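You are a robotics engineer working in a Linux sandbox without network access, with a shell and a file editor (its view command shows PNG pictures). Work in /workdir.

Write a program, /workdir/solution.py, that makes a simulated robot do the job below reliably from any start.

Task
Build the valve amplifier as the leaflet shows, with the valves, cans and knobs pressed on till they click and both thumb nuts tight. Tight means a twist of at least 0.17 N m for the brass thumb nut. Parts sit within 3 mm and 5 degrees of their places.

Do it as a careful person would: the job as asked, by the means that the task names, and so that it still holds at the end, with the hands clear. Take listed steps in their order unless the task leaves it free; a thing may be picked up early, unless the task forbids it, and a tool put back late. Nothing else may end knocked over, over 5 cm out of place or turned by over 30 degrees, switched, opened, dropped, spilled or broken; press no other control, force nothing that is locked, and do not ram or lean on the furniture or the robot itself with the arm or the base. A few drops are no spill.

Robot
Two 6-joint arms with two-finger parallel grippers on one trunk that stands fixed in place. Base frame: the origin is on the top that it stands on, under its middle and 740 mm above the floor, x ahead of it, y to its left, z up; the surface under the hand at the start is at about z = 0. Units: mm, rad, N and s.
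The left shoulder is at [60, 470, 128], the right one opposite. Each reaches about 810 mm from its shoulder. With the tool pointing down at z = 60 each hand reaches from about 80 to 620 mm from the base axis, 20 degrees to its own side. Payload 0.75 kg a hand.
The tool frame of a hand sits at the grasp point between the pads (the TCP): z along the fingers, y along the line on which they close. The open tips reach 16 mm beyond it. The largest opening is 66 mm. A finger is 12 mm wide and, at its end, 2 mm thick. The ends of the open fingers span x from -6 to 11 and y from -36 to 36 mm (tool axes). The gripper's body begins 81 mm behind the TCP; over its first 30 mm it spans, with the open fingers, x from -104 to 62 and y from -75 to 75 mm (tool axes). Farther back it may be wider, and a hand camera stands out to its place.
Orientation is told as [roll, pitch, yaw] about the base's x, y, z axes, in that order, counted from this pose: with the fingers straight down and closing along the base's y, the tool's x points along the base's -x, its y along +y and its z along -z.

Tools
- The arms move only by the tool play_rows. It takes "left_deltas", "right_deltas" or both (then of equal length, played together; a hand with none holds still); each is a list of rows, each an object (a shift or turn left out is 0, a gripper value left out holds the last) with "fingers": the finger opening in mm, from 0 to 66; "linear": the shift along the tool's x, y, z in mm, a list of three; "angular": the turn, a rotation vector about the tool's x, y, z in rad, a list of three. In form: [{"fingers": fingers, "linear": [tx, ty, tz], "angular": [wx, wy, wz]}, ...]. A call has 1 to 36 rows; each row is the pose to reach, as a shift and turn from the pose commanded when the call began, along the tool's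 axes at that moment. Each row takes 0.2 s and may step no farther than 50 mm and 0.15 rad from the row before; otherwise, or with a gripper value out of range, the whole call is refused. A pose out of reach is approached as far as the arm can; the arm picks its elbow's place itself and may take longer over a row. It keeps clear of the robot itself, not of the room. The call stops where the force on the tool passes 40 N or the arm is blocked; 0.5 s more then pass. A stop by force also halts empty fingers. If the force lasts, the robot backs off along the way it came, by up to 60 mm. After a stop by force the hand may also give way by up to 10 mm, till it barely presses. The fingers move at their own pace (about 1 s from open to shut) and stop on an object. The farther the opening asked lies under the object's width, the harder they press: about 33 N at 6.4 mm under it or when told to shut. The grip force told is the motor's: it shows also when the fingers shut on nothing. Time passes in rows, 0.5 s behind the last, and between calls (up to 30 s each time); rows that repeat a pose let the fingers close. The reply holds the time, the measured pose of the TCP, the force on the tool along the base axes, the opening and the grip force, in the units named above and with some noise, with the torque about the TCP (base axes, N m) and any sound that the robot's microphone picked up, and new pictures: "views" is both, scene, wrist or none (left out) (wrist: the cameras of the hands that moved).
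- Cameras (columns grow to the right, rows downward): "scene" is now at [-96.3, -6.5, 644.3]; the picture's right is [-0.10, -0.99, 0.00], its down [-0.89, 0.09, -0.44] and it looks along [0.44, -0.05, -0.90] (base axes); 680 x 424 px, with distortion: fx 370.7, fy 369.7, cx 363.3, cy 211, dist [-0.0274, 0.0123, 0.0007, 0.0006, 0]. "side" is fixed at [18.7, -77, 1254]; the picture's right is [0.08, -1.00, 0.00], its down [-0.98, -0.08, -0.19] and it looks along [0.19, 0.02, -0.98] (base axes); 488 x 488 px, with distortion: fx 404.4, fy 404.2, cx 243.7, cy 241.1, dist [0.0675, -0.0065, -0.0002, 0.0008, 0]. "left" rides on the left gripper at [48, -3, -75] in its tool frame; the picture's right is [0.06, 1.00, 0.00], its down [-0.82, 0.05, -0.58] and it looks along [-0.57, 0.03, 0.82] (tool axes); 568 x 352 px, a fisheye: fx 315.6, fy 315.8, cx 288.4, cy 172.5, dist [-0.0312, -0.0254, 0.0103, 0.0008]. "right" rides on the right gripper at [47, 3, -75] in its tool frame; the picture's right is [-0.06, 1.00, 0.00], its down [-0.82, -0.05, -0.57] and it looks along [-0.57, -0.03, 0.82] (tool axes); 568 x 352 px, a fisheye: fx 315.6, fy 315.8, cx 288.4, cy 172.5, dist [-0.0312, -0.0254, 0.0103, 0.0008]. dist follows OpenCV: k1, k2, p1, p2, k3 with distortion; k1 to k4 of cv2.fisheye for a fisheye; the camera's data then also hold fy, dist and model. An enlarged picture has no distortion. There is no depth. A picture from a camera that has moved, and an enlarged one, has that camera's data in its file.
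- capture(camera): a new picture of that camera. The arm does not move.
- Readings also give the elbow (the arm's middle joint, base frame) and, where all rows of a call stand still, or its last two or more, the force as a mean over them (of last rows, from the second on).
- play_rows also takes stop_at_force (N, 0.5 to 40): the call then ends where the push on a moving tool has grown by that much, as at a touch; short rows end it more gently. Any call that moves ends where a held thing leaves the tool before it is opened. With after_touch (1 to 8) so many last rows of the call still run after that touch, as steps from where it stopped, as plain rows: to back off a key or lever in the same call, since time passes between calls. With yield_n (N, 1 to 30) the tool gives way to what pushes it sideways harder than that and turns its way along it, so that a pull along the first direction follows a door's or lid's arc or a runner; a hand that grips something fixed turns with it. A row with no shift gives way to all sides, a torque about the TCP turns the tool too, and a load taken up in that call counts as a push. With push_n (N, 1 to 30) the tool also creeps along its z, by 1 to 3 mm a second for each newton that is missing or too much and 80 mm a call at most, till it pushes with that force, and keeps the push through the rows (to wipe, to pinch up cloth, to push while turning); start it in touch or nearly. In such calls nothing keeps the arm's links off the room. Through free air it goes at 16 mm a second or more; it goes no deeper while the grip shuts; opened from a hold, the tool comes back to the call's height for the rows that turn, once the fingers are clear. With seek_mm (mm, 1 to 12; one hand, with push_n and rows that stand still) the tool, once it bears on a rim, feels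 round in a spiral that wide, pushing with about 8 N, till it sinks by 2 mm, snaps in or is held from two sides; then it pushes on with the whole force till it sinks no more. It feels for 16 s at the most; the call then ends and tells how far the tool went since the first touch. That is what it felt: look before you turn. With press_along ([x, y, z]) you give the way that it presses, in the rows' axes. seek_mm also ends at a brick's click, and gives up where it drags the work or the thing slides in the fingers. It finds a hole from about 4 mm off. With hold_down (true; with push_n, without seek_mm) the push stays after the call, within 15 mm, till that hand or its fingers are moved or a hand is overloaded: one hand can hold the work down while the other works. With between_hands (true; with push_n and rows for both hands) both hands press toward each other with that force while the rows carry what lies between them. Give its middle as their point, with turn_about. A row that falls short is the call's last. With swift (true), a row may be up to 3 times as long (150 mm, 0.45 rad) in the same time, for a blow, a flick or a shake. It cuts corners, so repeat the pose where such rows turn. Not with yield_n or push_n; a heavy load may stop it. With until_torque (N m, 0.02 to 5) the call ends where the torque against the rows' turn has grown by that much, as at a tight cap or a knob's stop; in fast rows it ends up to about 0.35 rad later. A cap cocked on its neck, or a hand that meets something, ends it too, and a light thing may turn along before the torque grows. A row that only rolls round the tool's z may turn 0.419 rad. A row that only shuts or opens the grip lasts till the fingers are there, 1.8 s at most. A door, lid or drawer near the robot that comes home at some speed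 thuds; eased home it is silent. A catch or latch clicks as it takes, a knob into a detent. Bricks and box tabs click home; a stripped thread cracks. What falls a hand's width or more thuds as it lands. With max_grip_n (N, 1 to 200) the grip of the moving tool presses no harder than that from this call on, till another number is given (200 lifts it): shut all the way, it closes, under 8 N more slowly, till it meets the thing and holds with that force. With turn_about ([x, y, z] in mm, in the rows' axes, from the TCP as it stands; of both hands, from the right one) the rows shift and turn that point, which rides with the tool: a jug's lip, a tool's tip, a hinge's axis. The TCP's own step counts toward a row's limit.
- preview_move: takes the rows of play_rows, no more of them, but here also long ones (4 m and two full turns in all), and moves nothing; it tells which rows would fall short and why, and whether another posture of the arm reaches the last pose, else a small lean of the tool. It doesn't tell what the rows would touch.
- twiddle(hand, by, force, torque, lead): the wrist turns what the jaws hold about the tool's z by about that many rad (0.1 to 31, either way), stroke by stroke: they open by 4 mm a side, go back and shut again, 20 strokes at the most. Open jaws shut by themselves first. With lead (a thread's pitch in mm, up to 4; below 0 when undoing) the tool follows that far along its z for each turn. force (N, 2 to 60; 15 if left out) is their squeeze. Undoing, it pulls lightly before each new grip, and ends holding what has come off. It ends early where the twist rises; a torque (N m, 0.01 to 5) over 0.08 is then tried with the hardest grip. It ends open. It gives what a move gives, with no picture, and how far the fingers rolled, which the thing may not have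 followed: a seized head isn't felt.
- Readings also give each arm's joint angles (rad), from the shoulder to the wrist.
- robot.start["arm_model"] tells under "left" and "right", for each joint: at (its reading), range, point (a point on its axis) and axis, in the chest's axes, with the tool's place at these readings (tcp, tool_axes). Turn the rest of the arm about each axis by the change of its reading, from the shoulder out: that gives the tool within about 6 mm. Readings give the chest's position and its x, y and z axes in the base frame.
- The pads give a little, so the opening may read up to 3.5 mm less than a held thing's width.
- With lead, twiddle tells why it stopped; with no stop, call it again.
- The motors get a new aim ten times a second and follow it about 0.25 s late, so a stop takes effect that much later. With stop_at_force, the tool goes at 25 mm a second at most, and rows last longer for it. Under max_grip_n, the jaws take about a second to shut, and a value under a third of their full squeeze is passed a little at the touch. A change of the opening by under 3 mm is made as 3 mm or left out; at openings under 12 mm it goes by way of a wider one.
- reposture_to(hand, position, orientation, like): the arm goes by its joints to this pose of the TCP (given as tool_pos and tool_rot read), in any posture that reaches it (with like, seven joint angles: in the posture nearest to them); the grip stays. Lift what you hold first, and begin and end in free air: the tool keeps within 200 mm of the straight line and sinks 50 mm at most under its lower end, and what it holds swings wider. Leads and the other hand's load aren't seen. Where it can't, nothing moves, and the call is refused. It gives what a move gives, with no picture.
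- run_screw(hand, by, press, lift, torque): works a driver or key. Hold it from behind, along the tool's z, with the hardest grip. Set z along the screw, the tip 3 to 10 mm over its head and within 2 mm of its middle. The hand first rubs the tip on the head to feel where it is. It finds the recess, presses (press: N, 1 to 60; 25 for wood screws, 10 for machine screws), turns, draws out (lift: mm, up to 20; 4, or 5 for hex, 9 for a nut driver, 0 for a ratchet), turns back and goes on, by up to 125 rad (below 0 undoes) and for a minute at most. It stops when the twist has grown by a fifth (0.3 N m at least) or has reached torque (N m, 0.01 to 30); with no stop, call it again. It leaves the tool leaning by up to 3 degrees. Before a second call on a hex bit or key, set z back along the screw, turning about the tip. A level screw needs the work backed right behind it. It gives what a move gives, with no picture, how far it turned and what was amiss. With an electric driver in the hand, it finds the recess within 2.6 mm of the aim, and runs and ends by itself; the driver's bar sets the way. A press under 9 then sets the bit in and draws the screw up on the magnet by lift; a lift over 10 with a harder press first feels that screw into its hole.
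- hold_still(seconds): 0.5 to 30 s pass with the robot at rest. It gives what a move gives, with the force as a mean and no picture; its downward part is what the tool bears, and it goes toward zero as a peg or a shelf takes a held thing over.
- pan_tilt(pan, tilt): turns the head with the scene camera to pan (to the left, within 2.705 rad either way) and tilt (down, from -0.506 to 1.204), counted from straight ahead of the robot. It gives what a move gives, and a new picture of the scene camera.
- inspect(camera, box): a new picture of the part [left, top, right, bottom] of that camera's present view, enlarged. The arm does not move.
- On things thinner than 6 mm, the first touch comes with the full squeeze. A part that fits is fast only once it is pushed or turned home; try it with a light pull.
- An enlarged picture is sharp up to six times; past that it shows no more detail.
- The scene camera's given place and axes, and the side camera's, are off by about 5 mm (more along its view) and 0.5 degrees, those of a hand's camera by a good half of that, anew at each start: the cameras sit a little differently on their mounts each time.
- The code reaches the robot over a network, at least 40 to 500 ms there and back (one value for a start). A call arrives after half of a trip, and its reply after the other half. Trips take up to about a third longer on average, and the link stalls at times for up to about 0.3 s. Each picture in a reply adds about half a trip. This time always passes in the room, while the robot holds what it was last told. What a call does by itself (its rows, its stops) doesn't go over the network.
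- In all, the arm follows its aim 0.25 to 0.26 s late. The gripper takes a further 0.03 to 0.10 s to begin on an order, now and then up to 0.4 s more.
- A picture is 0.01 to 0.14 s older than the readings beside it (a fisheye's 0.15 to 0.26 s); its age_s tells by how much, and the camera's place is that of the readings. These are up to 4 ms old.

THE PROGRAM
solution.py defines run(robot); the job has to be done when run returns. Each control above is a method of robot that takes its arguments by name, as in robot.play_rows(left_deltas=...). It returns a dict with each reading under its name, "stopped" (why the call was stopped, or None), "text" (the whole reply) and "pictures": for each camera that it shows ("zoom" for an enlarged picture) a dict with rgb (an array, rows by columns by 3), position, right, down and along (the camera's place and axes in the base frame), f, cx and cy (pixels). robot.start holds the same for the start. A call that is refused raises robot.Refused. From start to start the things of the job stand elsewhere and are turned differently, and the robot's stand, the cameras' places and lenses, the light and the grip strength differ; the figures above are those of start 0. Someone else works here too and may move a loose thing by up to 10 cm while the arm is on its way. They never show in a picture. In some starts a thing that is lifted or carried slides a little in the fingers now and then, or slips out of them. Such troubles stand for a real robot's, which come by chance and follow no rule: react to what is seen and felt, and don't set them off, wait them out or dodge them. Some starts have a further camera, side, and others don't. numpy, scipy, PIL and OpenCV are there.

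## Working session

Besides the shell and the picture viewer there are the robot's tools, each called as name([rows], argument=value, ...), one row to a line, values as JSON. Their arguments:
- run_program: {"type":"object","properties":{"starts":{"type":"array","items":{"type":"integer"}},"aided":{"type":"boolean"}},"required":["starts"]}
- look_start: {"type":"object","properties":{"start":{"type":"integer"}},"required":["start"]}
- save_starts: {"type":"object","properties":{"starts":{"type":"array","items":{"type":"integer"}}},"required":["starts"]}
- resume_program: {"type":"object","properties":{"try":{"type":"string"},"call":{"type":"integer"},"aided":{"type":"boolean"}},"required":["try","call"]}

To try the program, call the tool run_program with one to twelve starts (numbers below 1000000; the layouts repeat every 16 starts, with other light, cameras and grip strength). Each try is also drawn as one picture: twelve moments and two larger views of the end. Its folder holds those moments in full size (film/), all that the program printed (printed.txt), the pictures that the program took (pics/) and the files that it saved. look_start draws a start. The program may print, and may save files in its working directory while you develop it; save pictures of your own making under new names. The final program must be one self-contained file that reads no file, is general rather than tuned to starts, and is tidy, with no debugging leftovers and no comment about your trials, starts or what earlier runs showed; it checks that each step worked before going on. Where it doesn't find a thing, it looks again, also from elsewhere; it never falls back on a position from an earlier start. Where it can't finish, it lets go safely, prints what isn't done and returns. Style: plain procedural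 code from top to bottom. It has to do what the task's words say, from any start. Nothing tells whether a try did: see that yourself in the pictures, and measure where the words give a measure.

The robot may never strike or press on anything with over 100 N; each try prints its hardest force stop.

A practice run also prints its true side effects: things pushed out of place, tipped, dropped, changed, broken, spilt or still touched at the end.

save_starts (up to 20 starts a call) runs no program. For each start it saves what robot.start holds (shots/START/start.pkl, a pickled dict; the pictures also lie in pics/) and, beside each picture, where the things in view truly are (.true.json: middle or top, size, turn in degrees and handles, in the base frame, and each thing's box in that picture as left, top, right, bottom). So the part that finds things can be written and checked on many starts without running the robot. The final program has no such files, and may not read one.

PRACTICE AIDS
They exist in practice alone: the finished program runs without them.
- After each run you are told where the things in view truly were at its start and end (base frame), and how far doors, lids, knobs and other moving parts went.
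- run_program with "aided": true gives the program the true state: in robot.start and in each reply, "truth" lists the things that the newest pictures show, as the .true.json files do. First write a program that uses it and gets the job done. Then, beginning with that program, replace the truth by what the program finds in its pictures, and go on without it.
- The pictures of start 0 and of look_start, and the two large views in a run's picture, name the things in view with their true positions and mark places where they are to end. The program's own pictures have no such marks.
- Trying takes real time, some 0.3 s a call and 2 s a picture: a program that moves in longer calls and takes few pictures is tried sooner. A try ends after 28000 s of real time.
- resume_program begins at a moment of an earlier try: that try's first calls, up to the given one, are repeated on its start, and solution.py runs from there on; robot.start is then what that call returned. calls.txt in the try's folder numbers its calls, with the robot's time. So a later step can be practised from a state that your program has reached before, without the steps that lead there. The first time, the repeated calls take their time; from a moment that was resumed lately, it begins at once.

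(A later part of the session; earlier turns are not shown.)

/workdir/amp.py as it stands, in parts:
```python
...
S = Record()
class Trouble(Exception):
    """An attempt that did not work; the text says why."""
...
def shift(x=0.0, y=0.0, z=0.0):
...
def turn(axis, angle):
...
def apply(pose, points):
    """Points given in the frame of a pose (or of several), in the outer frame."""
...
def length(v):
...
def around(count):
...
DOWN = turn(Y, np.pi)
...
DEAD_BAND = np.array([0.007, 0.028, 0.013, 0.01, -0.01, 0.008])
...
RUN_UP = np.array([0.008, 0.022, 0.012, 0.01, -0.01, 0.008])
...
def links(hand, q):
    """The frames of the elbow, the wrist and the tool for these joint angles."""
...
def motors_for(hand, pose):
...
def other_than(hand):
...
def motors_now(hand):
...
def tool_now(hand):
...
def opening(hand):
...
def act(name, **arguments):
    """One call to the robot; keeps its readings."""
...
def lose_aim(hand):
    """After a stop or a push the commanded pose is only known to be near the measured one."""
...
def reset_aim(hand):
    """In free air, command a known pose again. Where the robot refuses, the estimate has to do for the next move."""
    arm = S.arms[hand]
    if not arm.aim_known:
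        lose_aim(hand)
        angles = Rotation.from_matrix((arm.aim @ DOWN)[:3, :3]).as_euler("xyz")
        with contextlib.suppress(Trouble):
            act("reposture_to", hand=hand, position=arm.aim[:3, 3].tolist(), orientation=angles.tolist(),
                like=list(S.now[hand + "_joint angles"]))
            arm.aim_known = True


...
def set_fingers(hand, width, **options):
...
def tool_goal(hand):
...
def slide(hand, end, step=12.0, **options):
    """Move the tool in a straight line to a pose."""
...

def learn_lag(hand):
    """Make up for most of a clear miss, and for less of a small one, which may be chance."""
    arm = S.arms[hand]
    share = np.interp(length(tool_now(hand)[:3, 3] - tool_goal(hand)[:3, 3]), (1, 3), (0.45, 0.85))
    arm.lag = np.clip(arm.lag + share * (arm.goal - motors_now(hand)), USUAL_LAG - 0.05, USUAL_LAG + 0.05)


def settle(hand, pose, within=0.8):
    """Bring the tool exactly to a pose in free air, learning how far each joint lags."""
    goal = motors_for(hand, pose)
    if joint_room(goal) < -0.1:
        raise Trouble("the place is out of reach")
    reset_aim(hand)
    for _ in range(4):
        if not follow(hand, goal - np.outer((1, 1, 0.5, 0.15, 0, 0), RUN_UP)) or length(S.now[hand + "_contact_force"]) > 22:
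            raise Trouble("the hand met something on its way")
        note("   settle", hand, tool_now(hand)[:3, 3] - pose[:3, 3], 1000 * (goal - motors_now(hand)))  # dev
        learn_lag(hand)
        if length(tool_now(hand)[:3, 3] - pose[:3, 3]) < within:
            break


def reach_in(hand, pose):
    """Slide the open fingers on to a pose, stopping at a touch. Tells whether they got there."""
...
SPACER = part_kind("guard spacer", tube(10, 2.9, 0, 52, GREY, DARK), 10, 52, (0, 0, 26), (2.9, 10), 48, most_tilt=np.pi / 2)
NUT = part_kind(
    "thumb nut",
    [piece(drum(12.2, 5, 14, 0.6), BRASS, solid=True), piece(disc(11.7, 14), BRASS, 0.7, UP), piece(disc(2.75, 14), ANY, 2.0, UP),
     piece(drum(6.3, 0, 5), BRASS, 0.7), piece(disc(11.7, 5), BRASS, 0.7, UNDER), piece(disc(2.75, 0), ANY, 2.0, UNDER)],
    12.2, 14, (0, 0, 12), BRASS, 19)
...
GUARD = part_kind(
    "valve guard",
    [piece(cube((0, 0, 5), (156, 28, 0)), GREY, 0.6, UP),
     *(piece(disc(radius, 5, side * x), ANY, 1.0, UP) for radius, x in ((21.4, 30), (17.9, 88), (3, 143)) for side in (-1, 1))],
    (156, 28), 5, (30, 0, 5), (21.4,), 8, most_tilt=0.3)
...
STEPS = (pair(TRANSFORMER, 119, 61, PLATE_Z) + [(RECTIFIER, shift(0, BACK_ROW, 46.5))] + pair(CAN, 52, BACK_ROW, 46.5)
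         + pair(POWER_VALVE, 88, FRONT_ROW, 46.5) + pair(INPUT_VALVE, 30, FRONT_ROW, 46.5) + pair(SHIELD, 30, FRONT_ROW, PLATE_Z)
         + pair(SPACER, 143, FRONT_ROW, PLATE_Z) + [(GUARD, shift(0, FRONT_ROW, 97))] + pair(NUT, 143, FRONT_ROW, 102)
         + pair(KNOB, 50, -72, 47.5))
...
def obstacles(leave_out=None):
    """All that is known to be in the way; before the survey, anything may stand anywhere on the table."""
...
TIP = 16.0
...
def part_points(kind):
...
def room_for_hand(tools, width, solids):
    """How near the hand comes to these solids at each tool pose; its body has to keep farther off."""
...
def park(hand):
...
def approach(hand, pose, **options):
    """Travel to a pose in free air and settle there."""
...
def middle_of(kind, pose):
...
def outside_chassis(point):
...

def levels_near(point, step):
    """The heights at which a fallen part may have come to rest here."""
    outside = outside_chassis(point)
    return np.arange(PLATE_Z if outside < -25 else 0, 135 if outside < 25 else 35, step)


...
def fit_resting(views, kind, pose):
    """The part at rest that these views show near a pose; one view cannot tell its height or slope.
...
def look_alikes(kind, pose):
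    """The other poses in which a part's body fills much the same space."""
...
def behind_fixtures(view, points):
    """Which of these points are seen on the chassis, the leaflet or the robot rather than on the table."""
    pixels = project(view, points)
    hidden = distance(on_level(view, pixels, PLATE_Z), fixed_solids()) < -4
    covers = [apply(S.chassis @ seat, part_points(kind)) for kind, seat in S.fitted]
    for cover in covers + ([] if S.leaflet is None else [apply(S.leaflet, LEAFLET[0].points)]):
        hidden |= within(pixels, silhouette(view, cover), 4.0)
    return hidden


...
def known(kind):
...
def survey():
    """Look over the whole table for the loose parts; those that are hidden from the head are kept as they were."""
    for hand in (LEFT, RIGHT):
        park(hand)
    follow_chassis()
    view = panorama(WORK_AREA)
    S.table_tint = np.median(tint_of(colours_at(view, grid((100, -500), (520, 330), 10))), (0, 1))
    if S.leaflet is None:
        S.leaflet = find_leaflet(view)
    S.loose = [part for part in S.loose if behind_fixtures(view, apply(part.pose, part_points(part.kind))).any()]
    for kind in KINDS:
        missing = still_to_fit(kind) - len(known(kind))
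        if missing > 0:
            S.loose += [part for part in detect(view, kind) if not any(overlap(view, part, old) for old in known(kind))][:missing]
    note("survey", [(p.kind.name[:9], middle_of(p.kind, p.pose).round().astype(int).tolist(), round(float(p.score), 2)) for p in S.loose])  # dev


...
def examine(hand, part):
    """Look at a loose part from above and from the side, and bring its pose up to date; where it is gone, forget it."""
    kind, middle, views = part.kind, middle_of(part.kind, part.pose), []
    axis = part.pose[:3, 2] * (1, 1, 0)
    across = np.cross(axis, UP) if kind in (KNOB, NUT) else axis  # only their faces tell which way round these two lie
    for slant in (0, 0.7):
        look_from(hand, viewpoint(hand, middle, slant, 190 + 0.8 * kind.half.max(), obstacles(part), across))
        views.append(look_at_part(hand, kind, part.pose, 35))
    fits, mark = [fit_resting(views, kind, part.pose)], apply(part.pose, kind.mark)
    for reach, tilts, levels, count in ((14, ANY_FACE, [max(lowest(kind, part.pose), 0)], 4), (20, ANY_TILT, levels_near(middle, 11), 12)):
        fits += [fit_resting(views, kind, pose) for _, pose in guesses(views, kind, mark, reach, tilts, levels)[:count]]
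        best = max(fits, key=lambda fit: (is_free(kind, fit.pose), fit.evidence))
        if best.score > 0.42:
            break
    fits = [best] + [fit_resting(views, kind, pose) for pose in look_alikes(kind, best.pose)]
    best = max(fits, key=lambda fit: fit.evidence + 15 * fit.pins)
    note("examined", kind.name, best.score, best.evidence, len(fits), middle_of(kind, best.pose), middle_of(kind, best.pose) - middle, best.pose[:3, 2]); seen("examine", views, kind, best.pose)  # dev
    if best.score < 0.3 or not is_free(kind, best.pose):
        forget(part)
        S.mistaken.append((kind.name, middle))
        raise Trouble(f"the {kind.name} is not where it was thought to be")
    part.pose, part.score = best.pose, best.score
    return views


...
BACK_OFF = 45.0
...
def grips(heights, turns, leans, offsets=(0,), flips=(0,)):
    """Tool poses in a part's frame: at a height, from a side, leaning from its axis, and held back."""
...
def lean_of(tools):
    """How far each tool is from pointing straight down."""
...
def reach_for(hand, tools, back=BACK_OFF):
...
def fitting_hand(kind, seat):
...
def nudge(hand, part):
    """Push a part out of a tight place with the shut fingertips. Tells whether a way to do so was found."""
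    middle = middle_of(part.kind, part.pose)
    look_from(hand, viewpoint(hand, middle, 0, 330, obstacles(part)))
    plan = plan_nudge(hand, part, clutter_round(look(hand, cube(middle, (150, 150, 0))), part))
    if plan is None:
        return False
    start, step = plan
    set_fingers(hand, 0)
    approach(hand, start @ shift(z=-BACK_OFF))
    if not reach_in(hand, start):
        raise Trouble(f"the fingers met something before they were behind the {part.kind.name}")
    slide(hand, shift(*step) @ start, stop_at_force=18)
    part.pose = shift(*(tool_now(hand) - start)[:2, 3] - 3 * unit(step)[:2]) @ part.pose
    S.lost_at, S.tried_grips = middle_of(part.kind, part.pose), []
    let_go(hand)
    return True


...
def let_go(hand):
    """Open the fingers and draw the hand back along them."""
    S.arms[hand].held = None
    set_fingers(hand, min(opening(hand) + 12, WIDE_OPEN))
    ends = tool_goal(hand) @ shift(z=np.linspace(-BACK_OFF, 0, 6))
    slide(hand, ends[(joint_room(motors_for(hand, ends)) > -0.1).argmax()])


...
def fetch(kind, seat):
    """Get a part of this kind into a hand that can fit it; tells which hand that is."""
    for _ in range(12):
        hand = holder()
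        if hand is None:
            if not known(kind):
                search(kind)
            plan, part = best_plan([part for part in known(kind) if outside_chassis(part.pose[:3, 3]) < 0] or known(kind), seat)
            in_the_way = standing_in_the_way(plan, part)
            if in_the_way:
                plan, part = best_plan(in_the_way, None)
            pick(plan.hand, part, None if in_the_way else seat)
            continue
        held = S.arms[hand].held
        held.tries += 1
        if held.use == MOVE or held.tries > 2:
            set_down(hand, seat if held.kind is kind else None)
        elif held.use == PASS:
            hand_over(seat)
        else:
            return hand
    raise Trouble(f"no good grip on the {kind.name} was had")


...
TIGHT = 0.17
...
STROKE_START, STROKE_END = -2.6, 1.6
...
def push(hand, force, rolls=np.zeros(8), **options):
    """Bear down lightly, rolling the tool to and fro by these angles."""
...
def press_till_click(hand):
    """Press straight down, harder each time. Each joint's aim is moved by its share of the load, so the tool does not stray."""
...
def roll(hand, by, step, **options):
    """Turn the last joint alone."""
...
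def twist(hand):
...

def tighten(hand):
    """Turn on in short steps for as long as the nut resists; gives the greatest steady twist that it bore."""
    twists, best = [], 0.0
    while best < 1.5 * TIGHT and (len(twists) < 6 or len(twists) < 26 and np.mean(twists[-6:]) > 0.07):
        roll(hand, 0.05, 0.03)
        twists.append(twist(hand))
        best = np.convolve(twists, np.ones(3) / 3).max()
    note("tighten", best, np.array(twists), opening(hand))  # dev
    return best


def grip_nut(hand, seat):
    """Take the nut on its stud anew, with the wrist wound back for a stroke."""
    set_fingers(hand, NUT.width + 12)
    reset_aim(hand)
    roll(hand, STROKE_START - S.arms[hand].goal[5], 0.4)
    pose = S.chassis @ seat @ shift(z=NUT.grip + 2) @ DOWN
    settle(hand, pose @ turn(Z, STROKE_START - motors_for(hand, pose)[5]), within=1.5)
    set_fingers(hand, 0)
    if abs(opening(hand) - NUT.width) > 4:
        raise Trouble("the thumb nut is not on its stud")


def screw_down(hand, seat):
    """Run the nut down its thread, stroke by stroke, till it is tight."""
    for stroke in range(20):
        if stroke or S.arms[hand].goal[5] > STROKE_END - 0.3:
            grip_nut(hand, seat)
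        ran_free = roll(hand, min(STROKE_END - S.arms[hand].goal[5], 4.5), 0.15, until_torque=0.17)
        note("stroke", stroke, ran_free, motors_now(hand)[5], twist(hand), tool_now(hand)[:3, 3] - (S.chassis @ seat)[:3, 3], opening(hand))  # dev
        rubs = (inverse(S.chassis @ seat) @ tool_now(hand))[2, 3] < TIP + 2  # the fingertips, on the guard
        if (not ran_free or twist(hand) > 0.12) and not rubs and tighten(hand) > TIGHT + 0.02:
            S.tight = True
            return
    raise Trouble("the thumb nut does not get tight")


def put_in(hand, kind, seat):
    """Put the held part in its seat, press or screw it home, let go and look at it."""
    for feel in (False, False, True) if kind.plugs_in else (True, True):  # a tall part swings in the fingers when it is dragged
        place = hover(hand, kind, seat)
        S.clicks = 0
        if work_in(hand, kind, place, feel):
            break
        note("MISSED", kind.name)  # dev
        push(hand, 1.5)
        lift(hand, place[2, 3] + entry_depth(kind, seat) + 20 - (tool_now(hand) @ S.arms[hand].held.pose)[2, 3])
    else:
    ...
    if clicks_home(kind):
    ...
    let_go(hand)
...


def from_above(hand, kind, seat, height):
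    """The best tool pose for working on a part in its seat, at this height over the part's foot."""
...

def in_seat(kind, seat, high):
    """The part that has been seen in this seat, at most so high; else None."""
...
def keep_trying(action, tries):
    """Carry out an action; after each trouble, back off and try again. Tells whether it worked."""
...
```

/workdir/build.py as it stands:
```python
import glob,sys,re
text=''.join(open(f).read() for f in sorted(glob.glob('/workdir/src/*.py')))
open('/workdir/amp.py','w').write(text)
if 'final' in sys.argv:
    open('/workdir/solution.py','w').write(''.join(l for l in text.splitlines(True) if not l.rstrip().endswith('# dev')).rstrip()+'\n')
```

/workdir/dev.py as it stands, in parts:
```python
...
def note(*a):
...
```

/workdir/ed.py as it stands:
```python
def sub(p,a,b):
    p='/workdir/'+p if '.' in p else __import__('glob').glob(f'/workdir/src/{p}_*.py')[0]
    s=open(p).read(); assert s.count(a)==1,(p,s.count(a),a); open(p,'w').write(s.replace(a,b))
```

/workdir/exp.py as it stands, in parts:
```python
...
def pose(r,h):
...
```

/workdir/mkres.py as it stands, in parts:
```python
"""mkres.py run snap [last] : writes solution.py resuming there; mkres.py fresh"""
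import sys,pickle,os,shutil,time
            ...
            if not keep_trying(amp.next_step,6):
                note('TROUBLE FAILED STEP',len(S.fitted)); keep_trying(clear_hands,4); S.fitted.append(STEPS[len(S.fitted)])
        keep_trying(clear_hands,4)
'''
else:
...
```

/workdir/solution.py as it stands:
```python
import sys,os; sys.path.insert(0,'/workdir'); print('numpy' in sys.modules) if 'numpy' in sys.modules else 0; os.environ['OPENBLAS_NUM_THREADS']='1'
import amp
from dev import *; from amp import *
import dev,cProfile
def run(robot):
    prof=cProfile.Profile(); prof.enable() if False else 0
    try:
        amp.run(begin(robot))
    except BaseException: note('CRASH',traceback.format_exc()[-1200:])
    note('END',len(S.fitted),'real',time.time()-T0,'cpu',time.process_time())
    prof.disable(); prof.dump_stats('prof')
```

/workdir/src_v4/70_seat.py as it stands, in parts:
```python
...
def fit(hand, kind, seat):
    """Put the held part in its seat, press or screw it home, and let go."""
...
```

```bash
cd /workdir && cat > /tmp/e.py <<'EOF'
import sys,re; sys.path.insert(0,'/workdir')
from ed import sub
sub('55','''    fits = [best] + [fit_resting(views, kind, pose) for pose in look_alikes(kind, best.pose)]
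    best = max(fits, key=lambda fit: fit.evidence + 15 * fit.pins)
''','''    for _ in range(2):
        fits = [best] + [fit_resting(views, kind, pose) for pose in [best.pose] + look_alikes(kind, best.pose)]
        best = max(fits, key=lambda fit: fit.evidence + 15 * fit.pins)
''')
sub('55','''    """Which of these points are seen on the chassis, the leaflet or the robot rather than on the table."""''',
'''    """Which of these points are seen on a fitted part, the leaflet or the robot rather than on the table."""''')
sub('55','''    S.loose = [part for part in S.loose if behind_fixtures(view, apply(part.pose, part_points(part.kind))).any()]
''','''    S.loose = [part for part in S.loose if on_chassis(part) or behind_fixtures(view, apply(part.pose, part_points(part.kind))).any()]
''')
sub('55','''    """Look over the whole table for the loose parts; those that are hidden from the head are kept as they were."""''',
'''    """Look over the whole table for the loose parts; those that the head cannot see well are kept as they were."""''')
sub('55','''def levels_near(point, step):''','''def on_chassis(part):
    return outside_chassis(middle_of(part.kind, part.pose)) < 0


def levels_near(point, step):''')
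sub('60','''if outside_chassis(part.pose[:3, 3]) < 0] or known(kind), seat)''','''if on_chassis(part)] or known(kind), seat)''')
sub('30','''    """In free air, command a known pose again. Where the robot refuses, the estimate has to do for the next move."""
    arm = S.arms[hand]
    if not arm.aim_known:
        lose_aim(hand)
        angles = Rotation.from_matrix((arm.aim @ DOWN)[:3, :3]).as_euler("xyz")
        with contextlib.suppress(Trouble):
            act("reposture_to", hand=hand, position=arm.aim[:3, 3].tolist(), orientation=angles.tolist(),
                like=list(S.now[hand + "_joint angles"]))
            arm.aim_known = True
''','''    """In free air, command a known pose again, one at which friction holds the arm where it is.

    Where the robot refuses, the estimate has to do for the next move."""
    arm = S.arms[hand]
    if not arm.aim_known:
        lose_aim(hand)
        aim = links(hand, arm.goal + arm.lag - DEAD_BAND / 2)[2]
        angles = Rotation.from_matrix((aim @ DOWN)[:3, :3]).as_euler("xyz")
        with contextlib.suppress(Trouble):
            act("reposture_to", hand=hand, position=aim[:3, 3].tolist(), orientation=angles.tolist(),
                like=list(S.now[hand + "_joint angles"]))
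            arm.aim, arm.backwards, arm.aim_known = aim, np.full(6, 0.5), True
''')
sub('30','''def learn_lag(hand):
    """Make up for most of a clear miss, and for less of a small one, which may be chance."""
    arm = S.arms[hand]
    share = np.interp(length(tool_now(hand)[:3, 3] - tool_goal(hand)[:3, 3]), (1, 3), (0.45, 0.85))
''','''def off_by(hand, pose):
    return length(tool_now(hand)[:3, 3] - pose[:3, 3])


def learn_lag(hand):
    """Make up for most of a clear miss, and for less of a small one, which may be chance."""
    arm = S.arms[hand]
    share = np.interp(off_by(hand, tool_goal(hand)), (1, 3), (0.45, 0.85))
''')
sub('30','def settle(hand, pose, within=0.8):','def settle(hand, pose, within=0.8, run_up=RUN_UP):')
sub('30','(1, 1, 0.5, 0.15, 0, 0), RUN_UP))','(1, 1, 0.5, 0.15, 0, 0), run_up))')
sub('30','        if length(tool_now(hand)[:3, 3] - pose[:3, 3]) < within:','        if off_by(hand, pose) < within:')
s=open('/workdir/src/70_seat.py').read()
a=s.index('def tighten(hand)'); b=s.index('def put_in(')
s=s[:a]+'''def tighten(hand):
    """Turn on in short steps for as long as the nut resists and stays in the grip; gives the greatest steady twist that it bore."""
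    twists, best, width = [], 0.0, opening(hand)
    while best < 1.5 * TIGHT and (len(twists) < 6 or len(twists) < 26 and np.mean(twists[-6:]) > 0.07):
        roll(hand, 0.05, 0.03)
        if opening(hand) < width - 1.2:
            break
        twists.append(twist(hand))
        best = np.convolve(twists, np.ones(3) / 3).max()
    note("tighten", best, np.array(twists), opening(hand))  # dev
    return best


def grip_nut(hand, tool):
    """Bring the open fingers, which are round the nut already, to this pose and shut them."""
    if off_by(hand, tool) > 2:
        settle(hand, tool, within=1.8, run_up=0.6 * RUN_UP)  # a longer one would lift the fingertips over the nut
    if off_by(hand, tool) > 3.5:
        raise Trouble("the hand does not come to rest round the thumb nut")
    set_fingers(hand, 0)
    if abs(opening(hand) - NUT.width) > 4:
        raise Trouble("the thumb nut is not on its stud")


def screw_down(hand, part, seat):
    """Run a nut that rests on its stud down the thread, stroke by stroke, till it is tight."""
    tool = shift(*part.pose[:2, 3], seat[2, 3] + NUT.grip + 2) @ DOWN
    tool = tool @ turn(Z, STROKE_START - motors_for(hand, tool)[5])
    approach(hand, tool @ shift(z=-BACK_OFF), fingers=NUT.width + 12)
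    if not reach_in(hand, tool):
        raise Trouble("the fingers met something before they were round the thumb nut")
    for _ in range(20):
        grip_nut(hand, tool)
        ran_free = roll(hand, STROKE_END - STROKE_START, 0.15, until_torque=0.17)
        note("stroke", ran_free, motors_now(hand)[5], twist(hand), tool_now(hand)[:3, 3] - tool[:3, 3], opening(hand))  # dev
        if not ran_free or twist(hand) > 0.12:
            S.tight = tighten(hand) > TIGHT + 0.02 and off_by(hand, tool) < 3.5  # lower down, the fingertips rub on the guard
        if S.tight:
            return
        set_fingers(hand, NUT.width + 12)
        reset_aim(hand)
        if off_by(hand, tool) > 3:
            settle(hand, tool @ turn(Z, S.arms[hand].goal[5] - STROKE_START), within=2.5, run_up=0.6 * RUN_UP)
        roll(hand, STROKE_START - S.arms[hand].goal[5], 0.4)
    raise Trouble("the thumb nut does not get tight")


'''+s[b:]
a=s.index('def from_above('); b=s.index('def in_seat(')
s=s[:a]+'''def press_on_top(hand, part):
    """Press a part that stands loose in its seat home with the fingertips."""
    tools = shift(*part.pose[:3, 3]) @ grips([part.kind.height], around(24), (0, 0.13, 0.26, 0.39), (TIP,))
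    worth = np.minimum(room_for_hand(tools, 18, obstacles(part)), 15) + 60 * np.minimum(reach_for(hand, tools), 0.3) - 20 * lean_of(tools)
    approach(hand, shift(z=20) @ tools[worth.argmax()], fingers=6)
    slide(hand, shift(z=-2) @ tools[worth.argmax()], stop_at_force=8)
    push(hand, 8)
    press_till_click(hand)
    push(hand, 1.5)


def make_fast(part, seat):
    """Screw down or press home a part that stands loose in its seat, and look at it."""
    hand = fitting_hand(part.kind, seat)
    park(other_than(hand))
    if part.kind is NUT:
        screw_down(hand, part, seat)
    else:
        press_on_top(hand, part)
    let_go(hand)
    examine(hand, part)


'''+s[b:]
open('/workdir/src/70_seat.py','w').write(s)
sub('70','''    S.arms[hand].held = None
    if kind is NUT:
        screw_down(hand, seat)
    let_go(hand)
''','''    let_go(hand)
''')
sub('70','"""Put the held part in its seat, press or screw it home, let go and look at it."""','"""Put the held part in its seat, press it home where it clicks, let go and look at it."""')
EOF
python3 /tmp/e.py && python3 build.py && grep -n "backwards" amp.py
```

```text
234:    arm.goal, arm.backwards, arm.aim_known = motors_now(hand), np.zeros(6), False
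250:            arm.aim, arm.backwards, arm.aim_known = aim, np.full(6, 0.5), True
258:        arm.backwards = np.where(abs(goal - arm.goal) > 2e-4, (goal - arm.goal) * DEAD_BAND < 0, arm.backwards)
259:        ends = np.array([arm.goal, goal]) + arm.lag - DEAD_BAND * arm.backwards
```

```bash
cd /workdir && python3 - <<'EOF'
from ed import sub
sub('mkres.py',"""keep_trying(clear_hands,4); S.fitted.append(STEPS[len(S.fitted)])
""","""keep_trying(clear_hands,4); S.fitted.append(STEPS[len(S.fitted)])
                going=S.fitted[-1][0] not in (SPACER,GUARD)
""")
EOF
PRE="dev.CHAOS[:]=[i for i in range(18) if dev.RND.random()<.5];;amp.SEARCH_LIMIT[0]=450" python3 mkres.py chaos
```

```text
(no output)
```

run_program(starts=[83,84,86,87,88,89,90,91,92,93])

```text
start 83: the program ran to its end; ended at 3402 s after 1888 calls; force stops 0; side effects: none; picture: runs/038_start83/film.png
truly, at the start (base frame, mm): amplifier chassis middle [315.0, -100.0, 57.0], turned -90.0 degrees; valve guard middle [478.0, -100.0, 19.0], turned -90.0 degrees; output transformer middle [439.0, -367.0, 25.0], turned 9.0 degrees; valve shield middle [594.0, -382.0, 33.0], turned -97.0 degrees; guard spacer middle [251.0, -417.0, 26.0], turned -55.0 degrees; output transformer middle [109.0, -330.0, 25.0], turned 85.0 degrees; valve shield middle [335.0, -346.0, 33.0], turned 105.0 degrees; guard spacer middle [321.0, -458.0, 26.0], turned 160.0 degrees; rectifier valve middle [491.0, 108.0, 16.0], turned 50.0 degrees; capacitor can middle [162.0, 102.0, 15.0], turned -87.0 degrees; capacitor can middle [541.0, 198.0, 36.0], turned -33.0 degrees; input valve middle [96.0, -55.0, 15.0], turned -46.0 degrees; input valve middle [491.0, 170.0, 14.0], turned -45.0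 degrees; power valve middle [482.0, 328.0, 15.0], turned 28.0 degrees; power valve middle [371.0, 324.0, 15.0], turned 143.0 degrees; brass thumb nut middle [507.0, -436.0, 7.0], turned -143.0 degrees
truly, at the end (base frame, mm): amplifier chassis middle [315.0, -100.0, 57.0], turned -90.0 degrees; valve guard middle [306.0, -101.0, 99.0], turned -90.0 degrees; output transformer middle [377.0, 20.0, 70.0], turned -90.0 degrees; valve shield middle [306.0, -131.0, 78.0], turned -79.0 degrees; guard spacer middle [307.0, 43.0, 71.0], turned 66.0 degrees; output transformer middle [376.0, -220.0, 70.0], turned 90.0 degrees; valve shield middle [306.0, -70.0, 78.0], turned 82.0 degrees; guard spacer middle [307.0, -243.0, 71.0], turned -142.0 degrees; rectifier valve middle [377.0, -100.0, 96.0], turned -119.0 degrees; capacitor can middle [377.0, -48.0, 82.0], turned -87.0 degrees; capacitor can middle [377.0, -152.0, 82.0], turned 114.0 degrees; input valve middle [307.0, -130.0, 81.0], turned 21.0 degrees; input valve middle [307.0, -70.0, 81.0], turned 29.0 degrees; power valve middle [307.0, -188.0, 91.0], turned 80.0 degrees; power valve middle [307.0, -12.0, 91.0], turned 100.0 degrees; brass thumb nut middle [307.0, 43.0, 109.0], turned -61.0 degrees
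True

start 84: the program ran to its end; ended at 3032 s after 1571 calls; force stops 0; side effects: none; picture: runs/038_start84/film.png
truly, at the start (base frame, mm): amplifier chassis middle [197.0, -178.0, 57.0], turned -180.0 degrees; valve guard middle [456.0, -125.0, 19.0], turned -89.0 degrees; output transformer middle [472.0, -394.0, 25.0], turned 161.0 degrees; valve shield middle [400.0, -489.0, 33.0], turned -13.0 degrees; guard spacer middle [296.0, -444.0, 26.0], turned -164.0 degrees; output transformer middle [203.0, -474.0, 25.0], turned 4.0 degrees; valve shield middle [195.0, -383.0, 33.0], turned -14.0 degrees; guard spacer middle [449.0, -318.0, 26.0], turned -84.0 degrees; rectifier valve middle [201.0, 12.0, 16.0], turned -161.0 degrees; capacitor can middle [302.0, 312.0, 15.0], turned 139.0 degrees; capacitor can middle [571.0, 184.0, 15.0], turned -148.0 degrees; input valve middle [222.0, 182.0, 14.0], turned 96.0 degrees; input valve middle [155.0, 232.0, 15.0], turned -119.0 degrees; power valve middle [112.0, -5.0, 15.0], turned -87.0 degrees; power valve middle [358.0, 37.0, 15.0], turned -47.0 degrees; brass thumb nut middle [552.0, -432.0, 7.0], turned -139.0 degrees
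truly, at the end (base frame, mm): amplifier chassis middle [197.0, -178.0, 57.0], turned -180.0 degrees; valve guard middle [197.0, -171.0, 99.0], turned 0.0 degrees; output transformer middle [78.0, -241.0, 70.0], turned -180.0 degrees; valve shield middle [226.0, -171.0, 78.0], turned 17.0 degrees; guard spacer middle [340.0, -169.0, 71.0], turned -114.0 degrees; output transformer middle [317.0, -239.0, 70.0], turned 0.0 degrees; valve shield middle [167.0, -171.0, 78.0], turned 96.0 degrees; guard spacer middle [53.0, -172.0, 71.0], turned -43.0 degrees; rectifier valve middle [197.0, -240.0, 96.0], turned 80.0 degrees; capacitor can middle [249.0, -240.0, 82.0], turned -20.0 degrees; capacitor can middle [145.0, -241.0, 82.0], turned 78.0 degrees; input valve middle [167.0, -171.0, 81.0], turned -47.0 degrees; input valve middle [227.0, -170.0, 81.0], turned -33.0 degrees; power valve middle [285.0, -170.0, 91.0], turned 50.0 degrees; power valve middle [109.0, -171.0, 91.0], turned 100.0 degrees; brass thumb nut middle [340.0, -169.0, 109.0], turned 113.0 degrees
True

start 86: the program ran to its end; ended at 3189 s after 1596 calls; force stops 0; side effects: amp nut0 on the floor; picture: runs/038_start86/film.png
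truly, at the start (base frame, mm): amplifier chassis middle [315.0, -100.0, 57.0], turned -90.0 degrees; valve guard middle [475.0, -70.0, 19.0], turned -89.0 degrees; output transformer middle [469.0, -341.0, 25.0], turned 42.0 degrees; valve shield middle [326.0, -352.0, 33.0], turned 139.0 degrees; guard spacer middle [455.0, -423.0, 26.0], turned 20.0 degrees; output transformer middle [492.0, -493.0, 25.0], turned -44.0 degrees; valve shield middle [298.0, -424.0, 33.0], turned 164.0 degrees; guard spacer middle [397.0, -431.0, 26.0], turned -90.0 degrees; rectifier valve middle [376.0, 327.0, 16.0], turned 11.0 degrees; capacitor can middle [372.0, 128.0, 43.0], turned 178.0 degrees; capacitor can middle [213.0, 263.0, 15.0], turned 98.0 degrees; input valve middle [508.0, 296.0, 15.0], turned -164.0 degrees; input valve middle [113.0, 93.0, 15.0], turned -117.0 degrees; power valve middle [194.0, 146.0, 15.0], turned 102.0 degrees; power valve middle [565.0, 150.0, 15.0], turned -44.0 degrees; brass thumb nut middle [617.0, -407.0, 7.0], turned 3.0 degrees
truly, at the end (base frame, mm): amplifier chassis middle [315.0, -100.0, 57.0], turned -90.0 degrees; valve guard middle [307.0, -99.0, 99.0], turned -90.0 degrees; output transformer middle [378.0, -220.0, 70.0], turned 90.0 degrees; valve shield middle [306.0, -70.0, 78.0], turned 149.0 degrees; guard spacer middle [307.0, 44.0, 71.0], turned 23.0 degrees; output transformer middle [377.0, 21.0, 70.0], turned 90.0 degrees; valve shield middle [307.0, -129.0, 78.0], turned -126.0 degrees; guard spacer middle [307.0, -243.0, 71.0], turned -87.0 degrees; rectifier valve middle [377.0, -100.0, 96.0], turned 101.0 degrees; capacitor can middle [377.0, -152.0, 82.0], turned 166.0 degrees; capacitor can middle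 [377.0, -48.0, 82.0], turned -94.0 degrees; input valve middle [307.0, -70.0, 81.0], turned 17.0 degrees; input valve middle [307.0, -130.0, 81.0], turned 114.0 degrees; power valve middle [307.0, -12.0, 91.0], turned 165.0 degrees; power valve middle [307.0, -188.0, 91.0], turned 80.0 degrees; brass thumb nut middle [-1077.0, -298.0, -727.0], turned 155.0 degrees
True

start 87: the program ran to its end; ended at 2980 s after 1593 calls; force stops 0; side effects: none; picture: runs/038_start87/film.png
truly, at the start (base frame, mm): amplifier chassis middle [315.0, -100.0, 57.0], turned -90.0 degrees; valve guard middle [464.0, -96.0, 19.0], turned -91.0 degrees; output transformer middle [433.0, -419.0, 25.0], turned 59.0 degrees; valve shield middle [578.0, -461.0, 33.0], turned 70.0 degrees; guard spacer middle [508.0, -324.0, 26.0], turned -113.0 degrees; output transformer middle [598.0, -372.0, 25.0], turned -175.0 degrees; valve shield middle [319.0, -434.0, 33.0], turned -153.0 degrees; guard spacer middle [146.0, -140.0, 26.0], turned 131.0 degrees; rectifier valve middle [407.0, 312.0, 16.0], turned -26.0 degrees; capacitor can middle [231.0, 194.0, 20.0], turned 175.0 degrees; capacitor can middle [508.0, 206.0, 15.0], turned -48.0 degrees; input valve middle [623.0, 185.0, 15.0], turned 99.0 degrees; input valve middle [299.0, 345.0, 15.0], turned 79.0 degrees; power valve middle [219.0, 112.0, 19.0], turned -178.0 degrees; power valve middle [126.0, 5.0, 15.0], turned 108.0 degrees; brass thumb nut middle [360.0, -348.0, 7.0], turned -10.0 degrees
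truly, at the end (base frame, mm): amplifier chassis middle [315.0, -100.0, 57.0], turned -90.0 degrees; valve guard middle [307.0, -99.0, 99.0], turned -90.0 degrees; output transformer middle [376.0, 21.0, 70.0], turned -90.0 degrees; valve shield middle [307.0, -130.0, 78.0], turned 134.0 degrees; guard spacer middle [307.0, -242.0, 71.0], turned 30.0 degrees; output transformer middle [377.0, -219.0, 70.0], turned -90.0 degrees; valve shield middle [306.0, -70.0, 78.0], turned -133.0 degrees; guard spacer middle [307.0, 43.0, 71.0], turned -166.0 degrees; rectifier valve middle [377.0, -100.0, 96.0], turned 71.0 degrees; capacitor can middle [377.0, -48.0, 82.0], turned 9.0 degrees; capacitor can middle [724.0, 389.0, 15.0], turned -141.0 degrees; input valve middle [307.0, -130.0, 81.0], turned 19.0 degrees; input valve middle [307.0, -70.0, 81.0], turned 106.0 degrees; power valve middle [307.0, -188.0, 91.0], turned -51.0 degrees; power valve middle [307.0, -12.0, 91.0], turned 49.0 degrees; brass thumb nut middle [307.0, 43.0, 109.0], turned -34.0 degrees
True

start 88: the program ran to its end; ended at 3346 s after 1573 calls; force stops 0; side effects: none; picture: runs/038_start88/film.png
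truly, at the start (base frame, mm): amplifier chassis middle [315.0, -100.0, 57.0], turned -90.0 degrees; valve guard middle [483.0, -70.0, 19.0], turned -90.0 degrees; output transformer middle [473.0, -508.0, 25.0], turned 106.0 degrees; valve shield middle [574.0, -379.0, 33.0], turned -49.0 degrees; guard spacer middle [491.0, -342.0, 26.0], turned -134.0 degrees; output transformer middle [472.0, -418.0, 25.0], turned -68.0 degrees; valve shield middle [307.0, -434.0, 33.0], turned 23.0 degrees; guard spacer middle [217.0, -400.0, 26.0], turned -99.0 degrees; rectifier valve middle [228.0, 326.0, 16.0], turned -177.0 degrees; capacitor can middle [558.0, 179.0, 15.0], turned -112.0 degrees; capacitor can middle [116.0, 52.0, 15.0], turned 64.0 degrees; input valve middle [192.0, 230.0, 15.0], turned -138.0 degrees; input valve middle [420.0, 350.0, 15.0], turned 101.0 degrees; power valve middle [231.0, 129.0, 15.0], turned -43.0 degrees; power valve middle [302.0, 186.0, 52.0], turned 132.0 degrees; brass thumb nut middle [367.0, -436.0, 7.0], turned 115.0 degrees
truly, at the end (base frame, mm): amplifier chassis middle [315.0, -100.0, 57.0], turned -90.0 degrees; valve guard middle [307.0, -99.0, 99.0], turned -90.0 degrees; output transformer middle [377.0, -221.0, 70.0], turned 90.0 degrees; valve shield middle [307.0, -130.0, 78.0], turned -30.0 degrees; guard spacer middle [307.0, -243.0, 71.0], turned -66.0 degrees; output transformer middle [377.0, 20.0, 70.0], turned 90.0 degrees; valve shield middle [306.0, -70.0, 78.0], turned 92.0 degrees; guard spacer middle [307.0, 43.0, 71.0], turned 74.0 degrees; rectifier valve middle [377.0, -100.0, 96.0], turned 89.0 degrees; capacitor can middle [377.0, -152.0, 82.0], turned 20.0 degrees; capacitor can middle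 [377.0, -48.0, 82.0], turned -22.0 degrees; input valve middle [307.0, -130.0, 81.0], turned 19.0 degrees; input valve middle [307.0, -70.0, 81.0], turned -2.0 degrees; power valve middle [307.0, -12.0, 91.0], turned 99.0 degrees; power valve middle [307.0, -188.0, 91.0], turned -137.0 degrees; brass thumb nut middle [307.0, 43.0, 109.0], turned -142.0 degrees
True

start 89: the program ran to its end; ended at 3979 s after 1961 calls; force stops 0; side effects: none; picture: runs/038_start89/film.png
truly, at the start (base frame, mm): amplifier chassis middle [295.0, -129.0, 57.0], turned 89.0 degrees; valve guard middle [473.0, -103.0, 19.0], turned -88.0 degrees; output transformer middle [654.0, -369.0, 25.0], turned 121.0 degrees; valve shield middle [490.0, -390.0, 33.0], turned -100.0 degrees; guard spacer middle [338.0, -422.0, 26.0], turned 149.0 degrees; output transformer middle [271.0, -398.0, 25.0], turned 41.0 degrees; valve shield middle [190.0, -457.0, 33.0], turned 109.0 degrees; guard spacer middle [418.0, -444.0, 26.0], turned -91.0 degrees; rectifier valve middle [484.0, 115.0, 16.0], turned -92.0 degrees; capacitor can middle [504.0, 307.0, 15.0], turned 15.0 degrees; capacitor can middle [509.0, 235.0, 15.0], turned 78.0 degrees; input valve middle [527.0, 172.0, 15.0], turned -174.0 degrees; input valve middle [246.0, 142.0, 15.0], turned -148.0 degrees; power valve middle [138.0, 13.0, 15.0], turned -112.0 degrees; power valve middle [170.0, 259.0, 15.0], turned -159.0 degrees; brass thumb nut middle [145.0, -334.0, 7.0], turned 113.0 degrees
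truly, at the end (base frame, mm): amplifier chassis middle [292.0, -131.0, 57.0], turned 90.0 degrees; valve guard middle [300.0, -131.0, 99.0], turned -90.0 degrees; output transformer middle [720.0, -380.0, 23.0], turned 173.0 degrees; valve shield middle [300.0, -162.0, 78.0], turned -109.0 degrees; guard spacer middle [300.0, 12.0, 71.0], turned 29.0 degrees; output transformer middle [230.0, -251.0, 70.0], turned 90.0 degrees; valve shield middle [300.0, -101.0, 78.0], turned 58.0 degrees; guard spacer middle [299.0, -274.0, 71.0], turned -89.0 degrees; rectifier valve middle [230.0, -131.0, 96.0], turned 132.0 degrees; capacitor can middle [229.0, -183.0, 82.0], turned 0.0 degrees; capacitor can middle [230.0, -79.0, 82.0], turned 161.0 degrees; input valve middle [300.0, -101.0, 81.0], turned 176.0 degrees; input valve middle [299.0, -161.0, 81.0], turned 42.0 degrees; power valve middle [299.0, -219.0, 91.0], turned 39.0 degrees; power valve middle [300.0, -43.0, 91.0], turned -76.0 degrees; brass thumb nut middle [299.0, -274.0, 109.0], turned 78.0 degrees
True

start 90: the program ran to its end; ended at 3166 s after 1799 calls; force stops 0; side effects: none; picture: runs/038_start90/film.png
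truly, at the start (base frame, mm): amplifier chassis middle [313.0, -98.0, 57.0], turned -86.0 degrees; valve guard middle [479.0, -99.0, 19.0], turned -89.0 degrees; output transformer middle [437.0, -341.0, 25.0], turned -37.0 degrees; valve shield middle [262.0, -471.0, 33.0], turned -174.0 degrees; guard spacer middle [192.0, -429.0, 26.0], turned -23.0 degrees; output transformer middle [301.0, -380.0, 25.0], turned 147.0 degrees; valve shield middle [587.0, -457.0, 33.0], turned -104.0 degrees; guard spacer middle [165.0, -347.0, 26.0], turned -48.0 degrees; rectifier valve middle [401.0, 332.0, 16.0], turned 44.0 degrees; capacitor can middle [232.0, 292.0, 15.0], turned 53.0 degrees; capacitor can middle [496.0, 277.0, 15.0], turned -89.0 degrees; input valve middle [593.0, 235.0, 15.0], turned 164.0 degrees; input valve middle [439.0, 195.0, 42.0], turned 78.0 degrees; power valve middle [497.0, 136.0, 15.0], turned 118.0 degrees; power valve middle [210.0, 163.0, 15.0], turned -119.0 degrees; brass thumb nut middle [96.0, -311.0, 7.0], turned 158.0 degrees
truly, at the end (base frame, mm): amplifier chassis middle [313.0, -98.0, 57.0], turned -86.0 degrees; valve guard middle [305.0, -98.0, 99.0], turned -86.0 degrees; output transformer middle [366.0, 26.0, 70.0], turned 94.0 degrees; valve shield middle [303.0, -69.0, 78.0], turned -91.0 degrees; guard spacer middle [315.0, -240.0, 71.0], turned -79.0 degrees; output transformer middle [383.0, -212.0, 70.0], turned -86.0 degrees; valve shield middle [307.0, -129.0, 78.0], turned -75.0 degrees; guard spacer middle [296.0, 45.0, 71.0], turned -145.0 degrees; rectifier valve middle [375.0, -93.0, 96.0], turned 2.0 degrees; capacitor can middle [372.0, -41.0, 82.0], turned 4.0 degrees; capacitor can middle [379.0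, -145.0, 82.0], turned -38.0 degrees; input valve middle [303.0, -68.0, 81.0], turned 52.0 degrees; input valve middle [308.0, -128.0, 81.0], turned -135.0 degrees; power valve middle [312.0, -186.0, 91.0], turned 104.0 degrees; power valve middle [299.0, -10.0, 91.0], turned -79.0 degrees; brass thumb nut middle [315.0, -241.0, 109.0], turned -21.0 degrees
True

start 91: the program ran to its end; ended at 3696 s after 1919 calls; force stops 0; side effects: none; picture: runs/038_start91/film.png
truly, at the start (base frame, mm): amplifier chassis middle [320.0, -95.0, 57.0], turned -86.0 degrees; valve guard middle [480.0, -114.0, 19.0], turned -90.0 degrees; output transformer middle [334.0, -375.0, 25.0], turned 72.0 degrees; valve shield middle [239.0, -358.0, 33.0], turned 61.0 degrees; guard spacer middle [143.0, -122.0, 26.0], turned 158.0 degrees; output transformer middle [505.0, -473.0, 25.0], turned -176.0 degrees; valve shield middle [534.0, -362.0, 33.0], turned -130.0 degrees; guard spacer middle [68.0, -297.0, 26.0], turned 24.0 degrees; rectifier valve middle [436.0, 308.0, 16.0], turned -111.0 degrees; capacitor can middle [503.0, 106.0, 15.0], turned -54.0 degrees; capacitor can middle [365.0, 131.0, 43.0], turned -71.0 degrees; input valve middle [181.0, 263.0, 14.0], turned -142.0 degrees; input valve middle [522.0, 203.0, 15.0], turned 126.0 degrees; power valve middle [523.0, 259.0, 15.0], turned -176.0 degrees; power valve middle [192.0, 191.0, 15.0], turned -25.0 degrees; brass thumb nut middle [363.0, -528.0, 7.0], turned 117.0 degrees
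truly, at the end (base frame, mm): amplifier chassis middle [320.0, -94.0, 57.0], turned -86.0 degrees; valve guard middle [313.0, -95.0, 99.0], turned -86.0 degrees; output transformer middle [374.0, 29.0, 70.0], turned -86.0 degrees; valve shield middle [310.0, -64.0, 78.0], turned 108.0 degrees; guard spacer middle [322.0, -237.0, 71.0], turned 144.0 degrees; output transformer middle [390.0, -209.0, 70.0], turned -86.0 degrees; valve shield middle [315.0, -124.0, 78.0], turned -117.0 degrees; guard spacer middle [303.0, 48.0, 71.0], turned 117.0 degrees; rectifier valve middle [382.0, -90.0, 96.0], turned -51.0 degrees; capacitor can middle [386.0, -142.0, 82.0], turned 13.0 degrees; capacitor can middle [379.0, -38.0, 82.0], turned 72.0 degrees; input valve middle [314.0, -125.0, 81.0], turned 165.0 degrees; input valve middle [310.0, -65.0, 81.0], turned -5.0 degrees; power valve middle [307.0, -7.0, 91.0], turned 63.0 degrees; power valve middle [318.0, -183.0, 91.0], turned 80.0 degrees; brass thumb nut middle [322.0, -238.0, 109.0], turned -32.0 degrees
True

start 92: the program ran to its end; ended at 2646 s after 1405 calls; force stops 0; side effects: none; picture: runs/038_start92/film.png
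truly, at the start (base frame, mm): amplifier chassis middle [315.0, -100.0, 57.0], turned -90.0 degrees; valve guard middle [483.0, -131.0, 19.0], turned -93.0 degrees; output transformer middle [473.0, -415.0, 25.0], turned -20.0 degrees; valve shield middle [396.0, -384.0, 33.0], turned -88.0 degrees; guard spacer middle [499.0, -349.0, 26.0], turned 119.0 degrees; output transformer middle [445.0, -507.0, 25.0], turned -79.0 degrees; valve shield middle [305.0, -455.0, 33.0], turned 83.0 degrees; guard spacer middle [157.0, -300.0, 26.0], turned -27.0 degrees; rectifier valve middle [495.0, 270.0, 16.0], turned 139.0 degrees; capacitor can middle [230.0, 131.0, 15.0], turned 179.0 degrees; capacitor can middle [121.0, -16.0, 15.0], turned -97.0 degrees; input valve middle [148.0, 194.0, 15.0], turned 135.0 degrees; input valve middle [290.0, 340.0, 15.0], turned -87.0 degrees; power valve middle [534.0, 151.0, 15.0], turned -4.0 degrees; power valve middle [420.0, 312.0, 15.0], turned 180.0 degrees; brass thumb nut middle [343.0, -376.0, 7.0], turned -174.0 degrees
truly, at the end (base frame, mm): amplifier chassis middle [315.0, -100.0, 57.0], turned -90.0 degrees; valve guard middle [307.0, -99.0, 99.0], turned -90.0 degrees; output transformer middle [377.0, 20.0, 70.0], turned -90.0 degrees; valve shield middle [308.0, -129.0, 78.0], turned -18.0 degrees; guard spacer middle [306.0, -243.0, 71.0], turned 58.0 degrees; output transformer middle [376.0, -219.0, 70.0], turned -90.0 degrees; valve shield middle [306.0, -70.0, 78.0], turned 152.0 degrees; guard spacer middle [307.0, 44.0, 71.0], turned -118.0 degrees; rectifier valve middle [377.0, -100.0, 96.0], turned 60.0 degrees; capacitor can middle [377.0, -152.0, 82.0], turned 144.0 degrees; capacitor can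 middle [377.0, -48.0, 82.0], turned 170.0 degrees; input valve middle [307.0, -70.0, 81.0], turned 63.0 degrees; input valve middle [307.0, -130.0, 81.0], turned 75.0 degrees; power valve middle [307.0, -12.0, 91.0], turned 128.0 degrees; power valve middle [307.0, -188.0, 91.0], turned -62.0 degrees; brass thumb nut middle [307.0, -243.0, 109.0], turned -134.0 degrees
True

start 93: the program ran to its end; ended at 3468 s after 1729 calls; force stops 1, the hardest at 40 N; side effects: none; picture: runs/038_start93/film.png
truly, at the start (base frame, mm): amplifier chassis middle [247.0, -119.0, 57.0], turned -88.0 degrees; valve guard middle [398.0, -104.0, 19.0], turned -89.0 degrees; output transformer middle [539.0, -362.0, 25.0], turned -171.0 degrees; valve shield middle [322.0, -391.0, 33.0], turned 177.0 degrees; guard spacer middle [199.0, -442.0, 26.0], turned 86.0 degrees; output transformer middle [397.0, -411.0, 25.0], turned -89.0 degrees; valve shield middle [357.0, -491.0, 33.0], turned -130.0 degrees; guard spacer middle [381.0, -306.0, 26.0], turned 174.0 degrees; rectifier valve middle [69.0, 102.0, 16.0], turned 89.0 degrees; capacitor can middle [229.0, 335.0, 15.0], turned 108.0 degrees; capacitor can middle [440.0, 100.0, 15.0], turned 101.0 degrees; input valve middle [489.0, 172.0, 15.0], turned 177.0 degrees; input valve middle [510.0, 253.0, 15.0], turned -141.0 degrees; power valve middle [329.0, 320.0, 15.0], turned 176.0 degrees; power valve middle [120.0, 264.0, 15.0], turned 123.0 degrees; brass thumb nut middle [207.0, -387.0, 7.0], turned -7.0 degrees
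truly, at the end (base frame, mm): amplifier chassis middle [246.0, -121.0, 57.0], turned -88.0 degrees; valve guard middle [238.0, -121.0, 99.0], turned 92.0 degrees; output transformer middle [312.0, -238.0, 70.0], turned -88.0 degrees; valve shield middle [237.0, -91.0, 78.0], turned -153.0 degrees; guard spacer middle [243.0, -264.0, 71.0], turned 11.0 degrees; output transformer middle [303.0, 0.0, 70.0], turned -88.0 degrees; valve shield middle [240.0, -152.0, 78.0], turned -151.0 degrees; guard spacer middle [233.0, 22.0, 71.0], turned -129.0 degrees; rectifier valve middle [308.0, -119.0, 96.0], turned 151.0 degrees; capacitor can middle [306.0, -67.0, 82.0], turned 14.0 degrees; capacitor can middle [310.0, -171.0, 82.0], turned 174.0 degrees; input valve middle [237.0, -91.0, 81.0], turned 26.0 degrees; input valve middle [239.0, -151.0, 81.0], turned 149.0 degrees; power valve middle [235.0, -33.0, 91.0], turned -173.0 degrees; power valve middle [272.0, 69.0, 15.0], turned -85.0 degrees; brass thumb nut middle [233.0, 21.0, 109.0], turned -40.0 degrees
True
```

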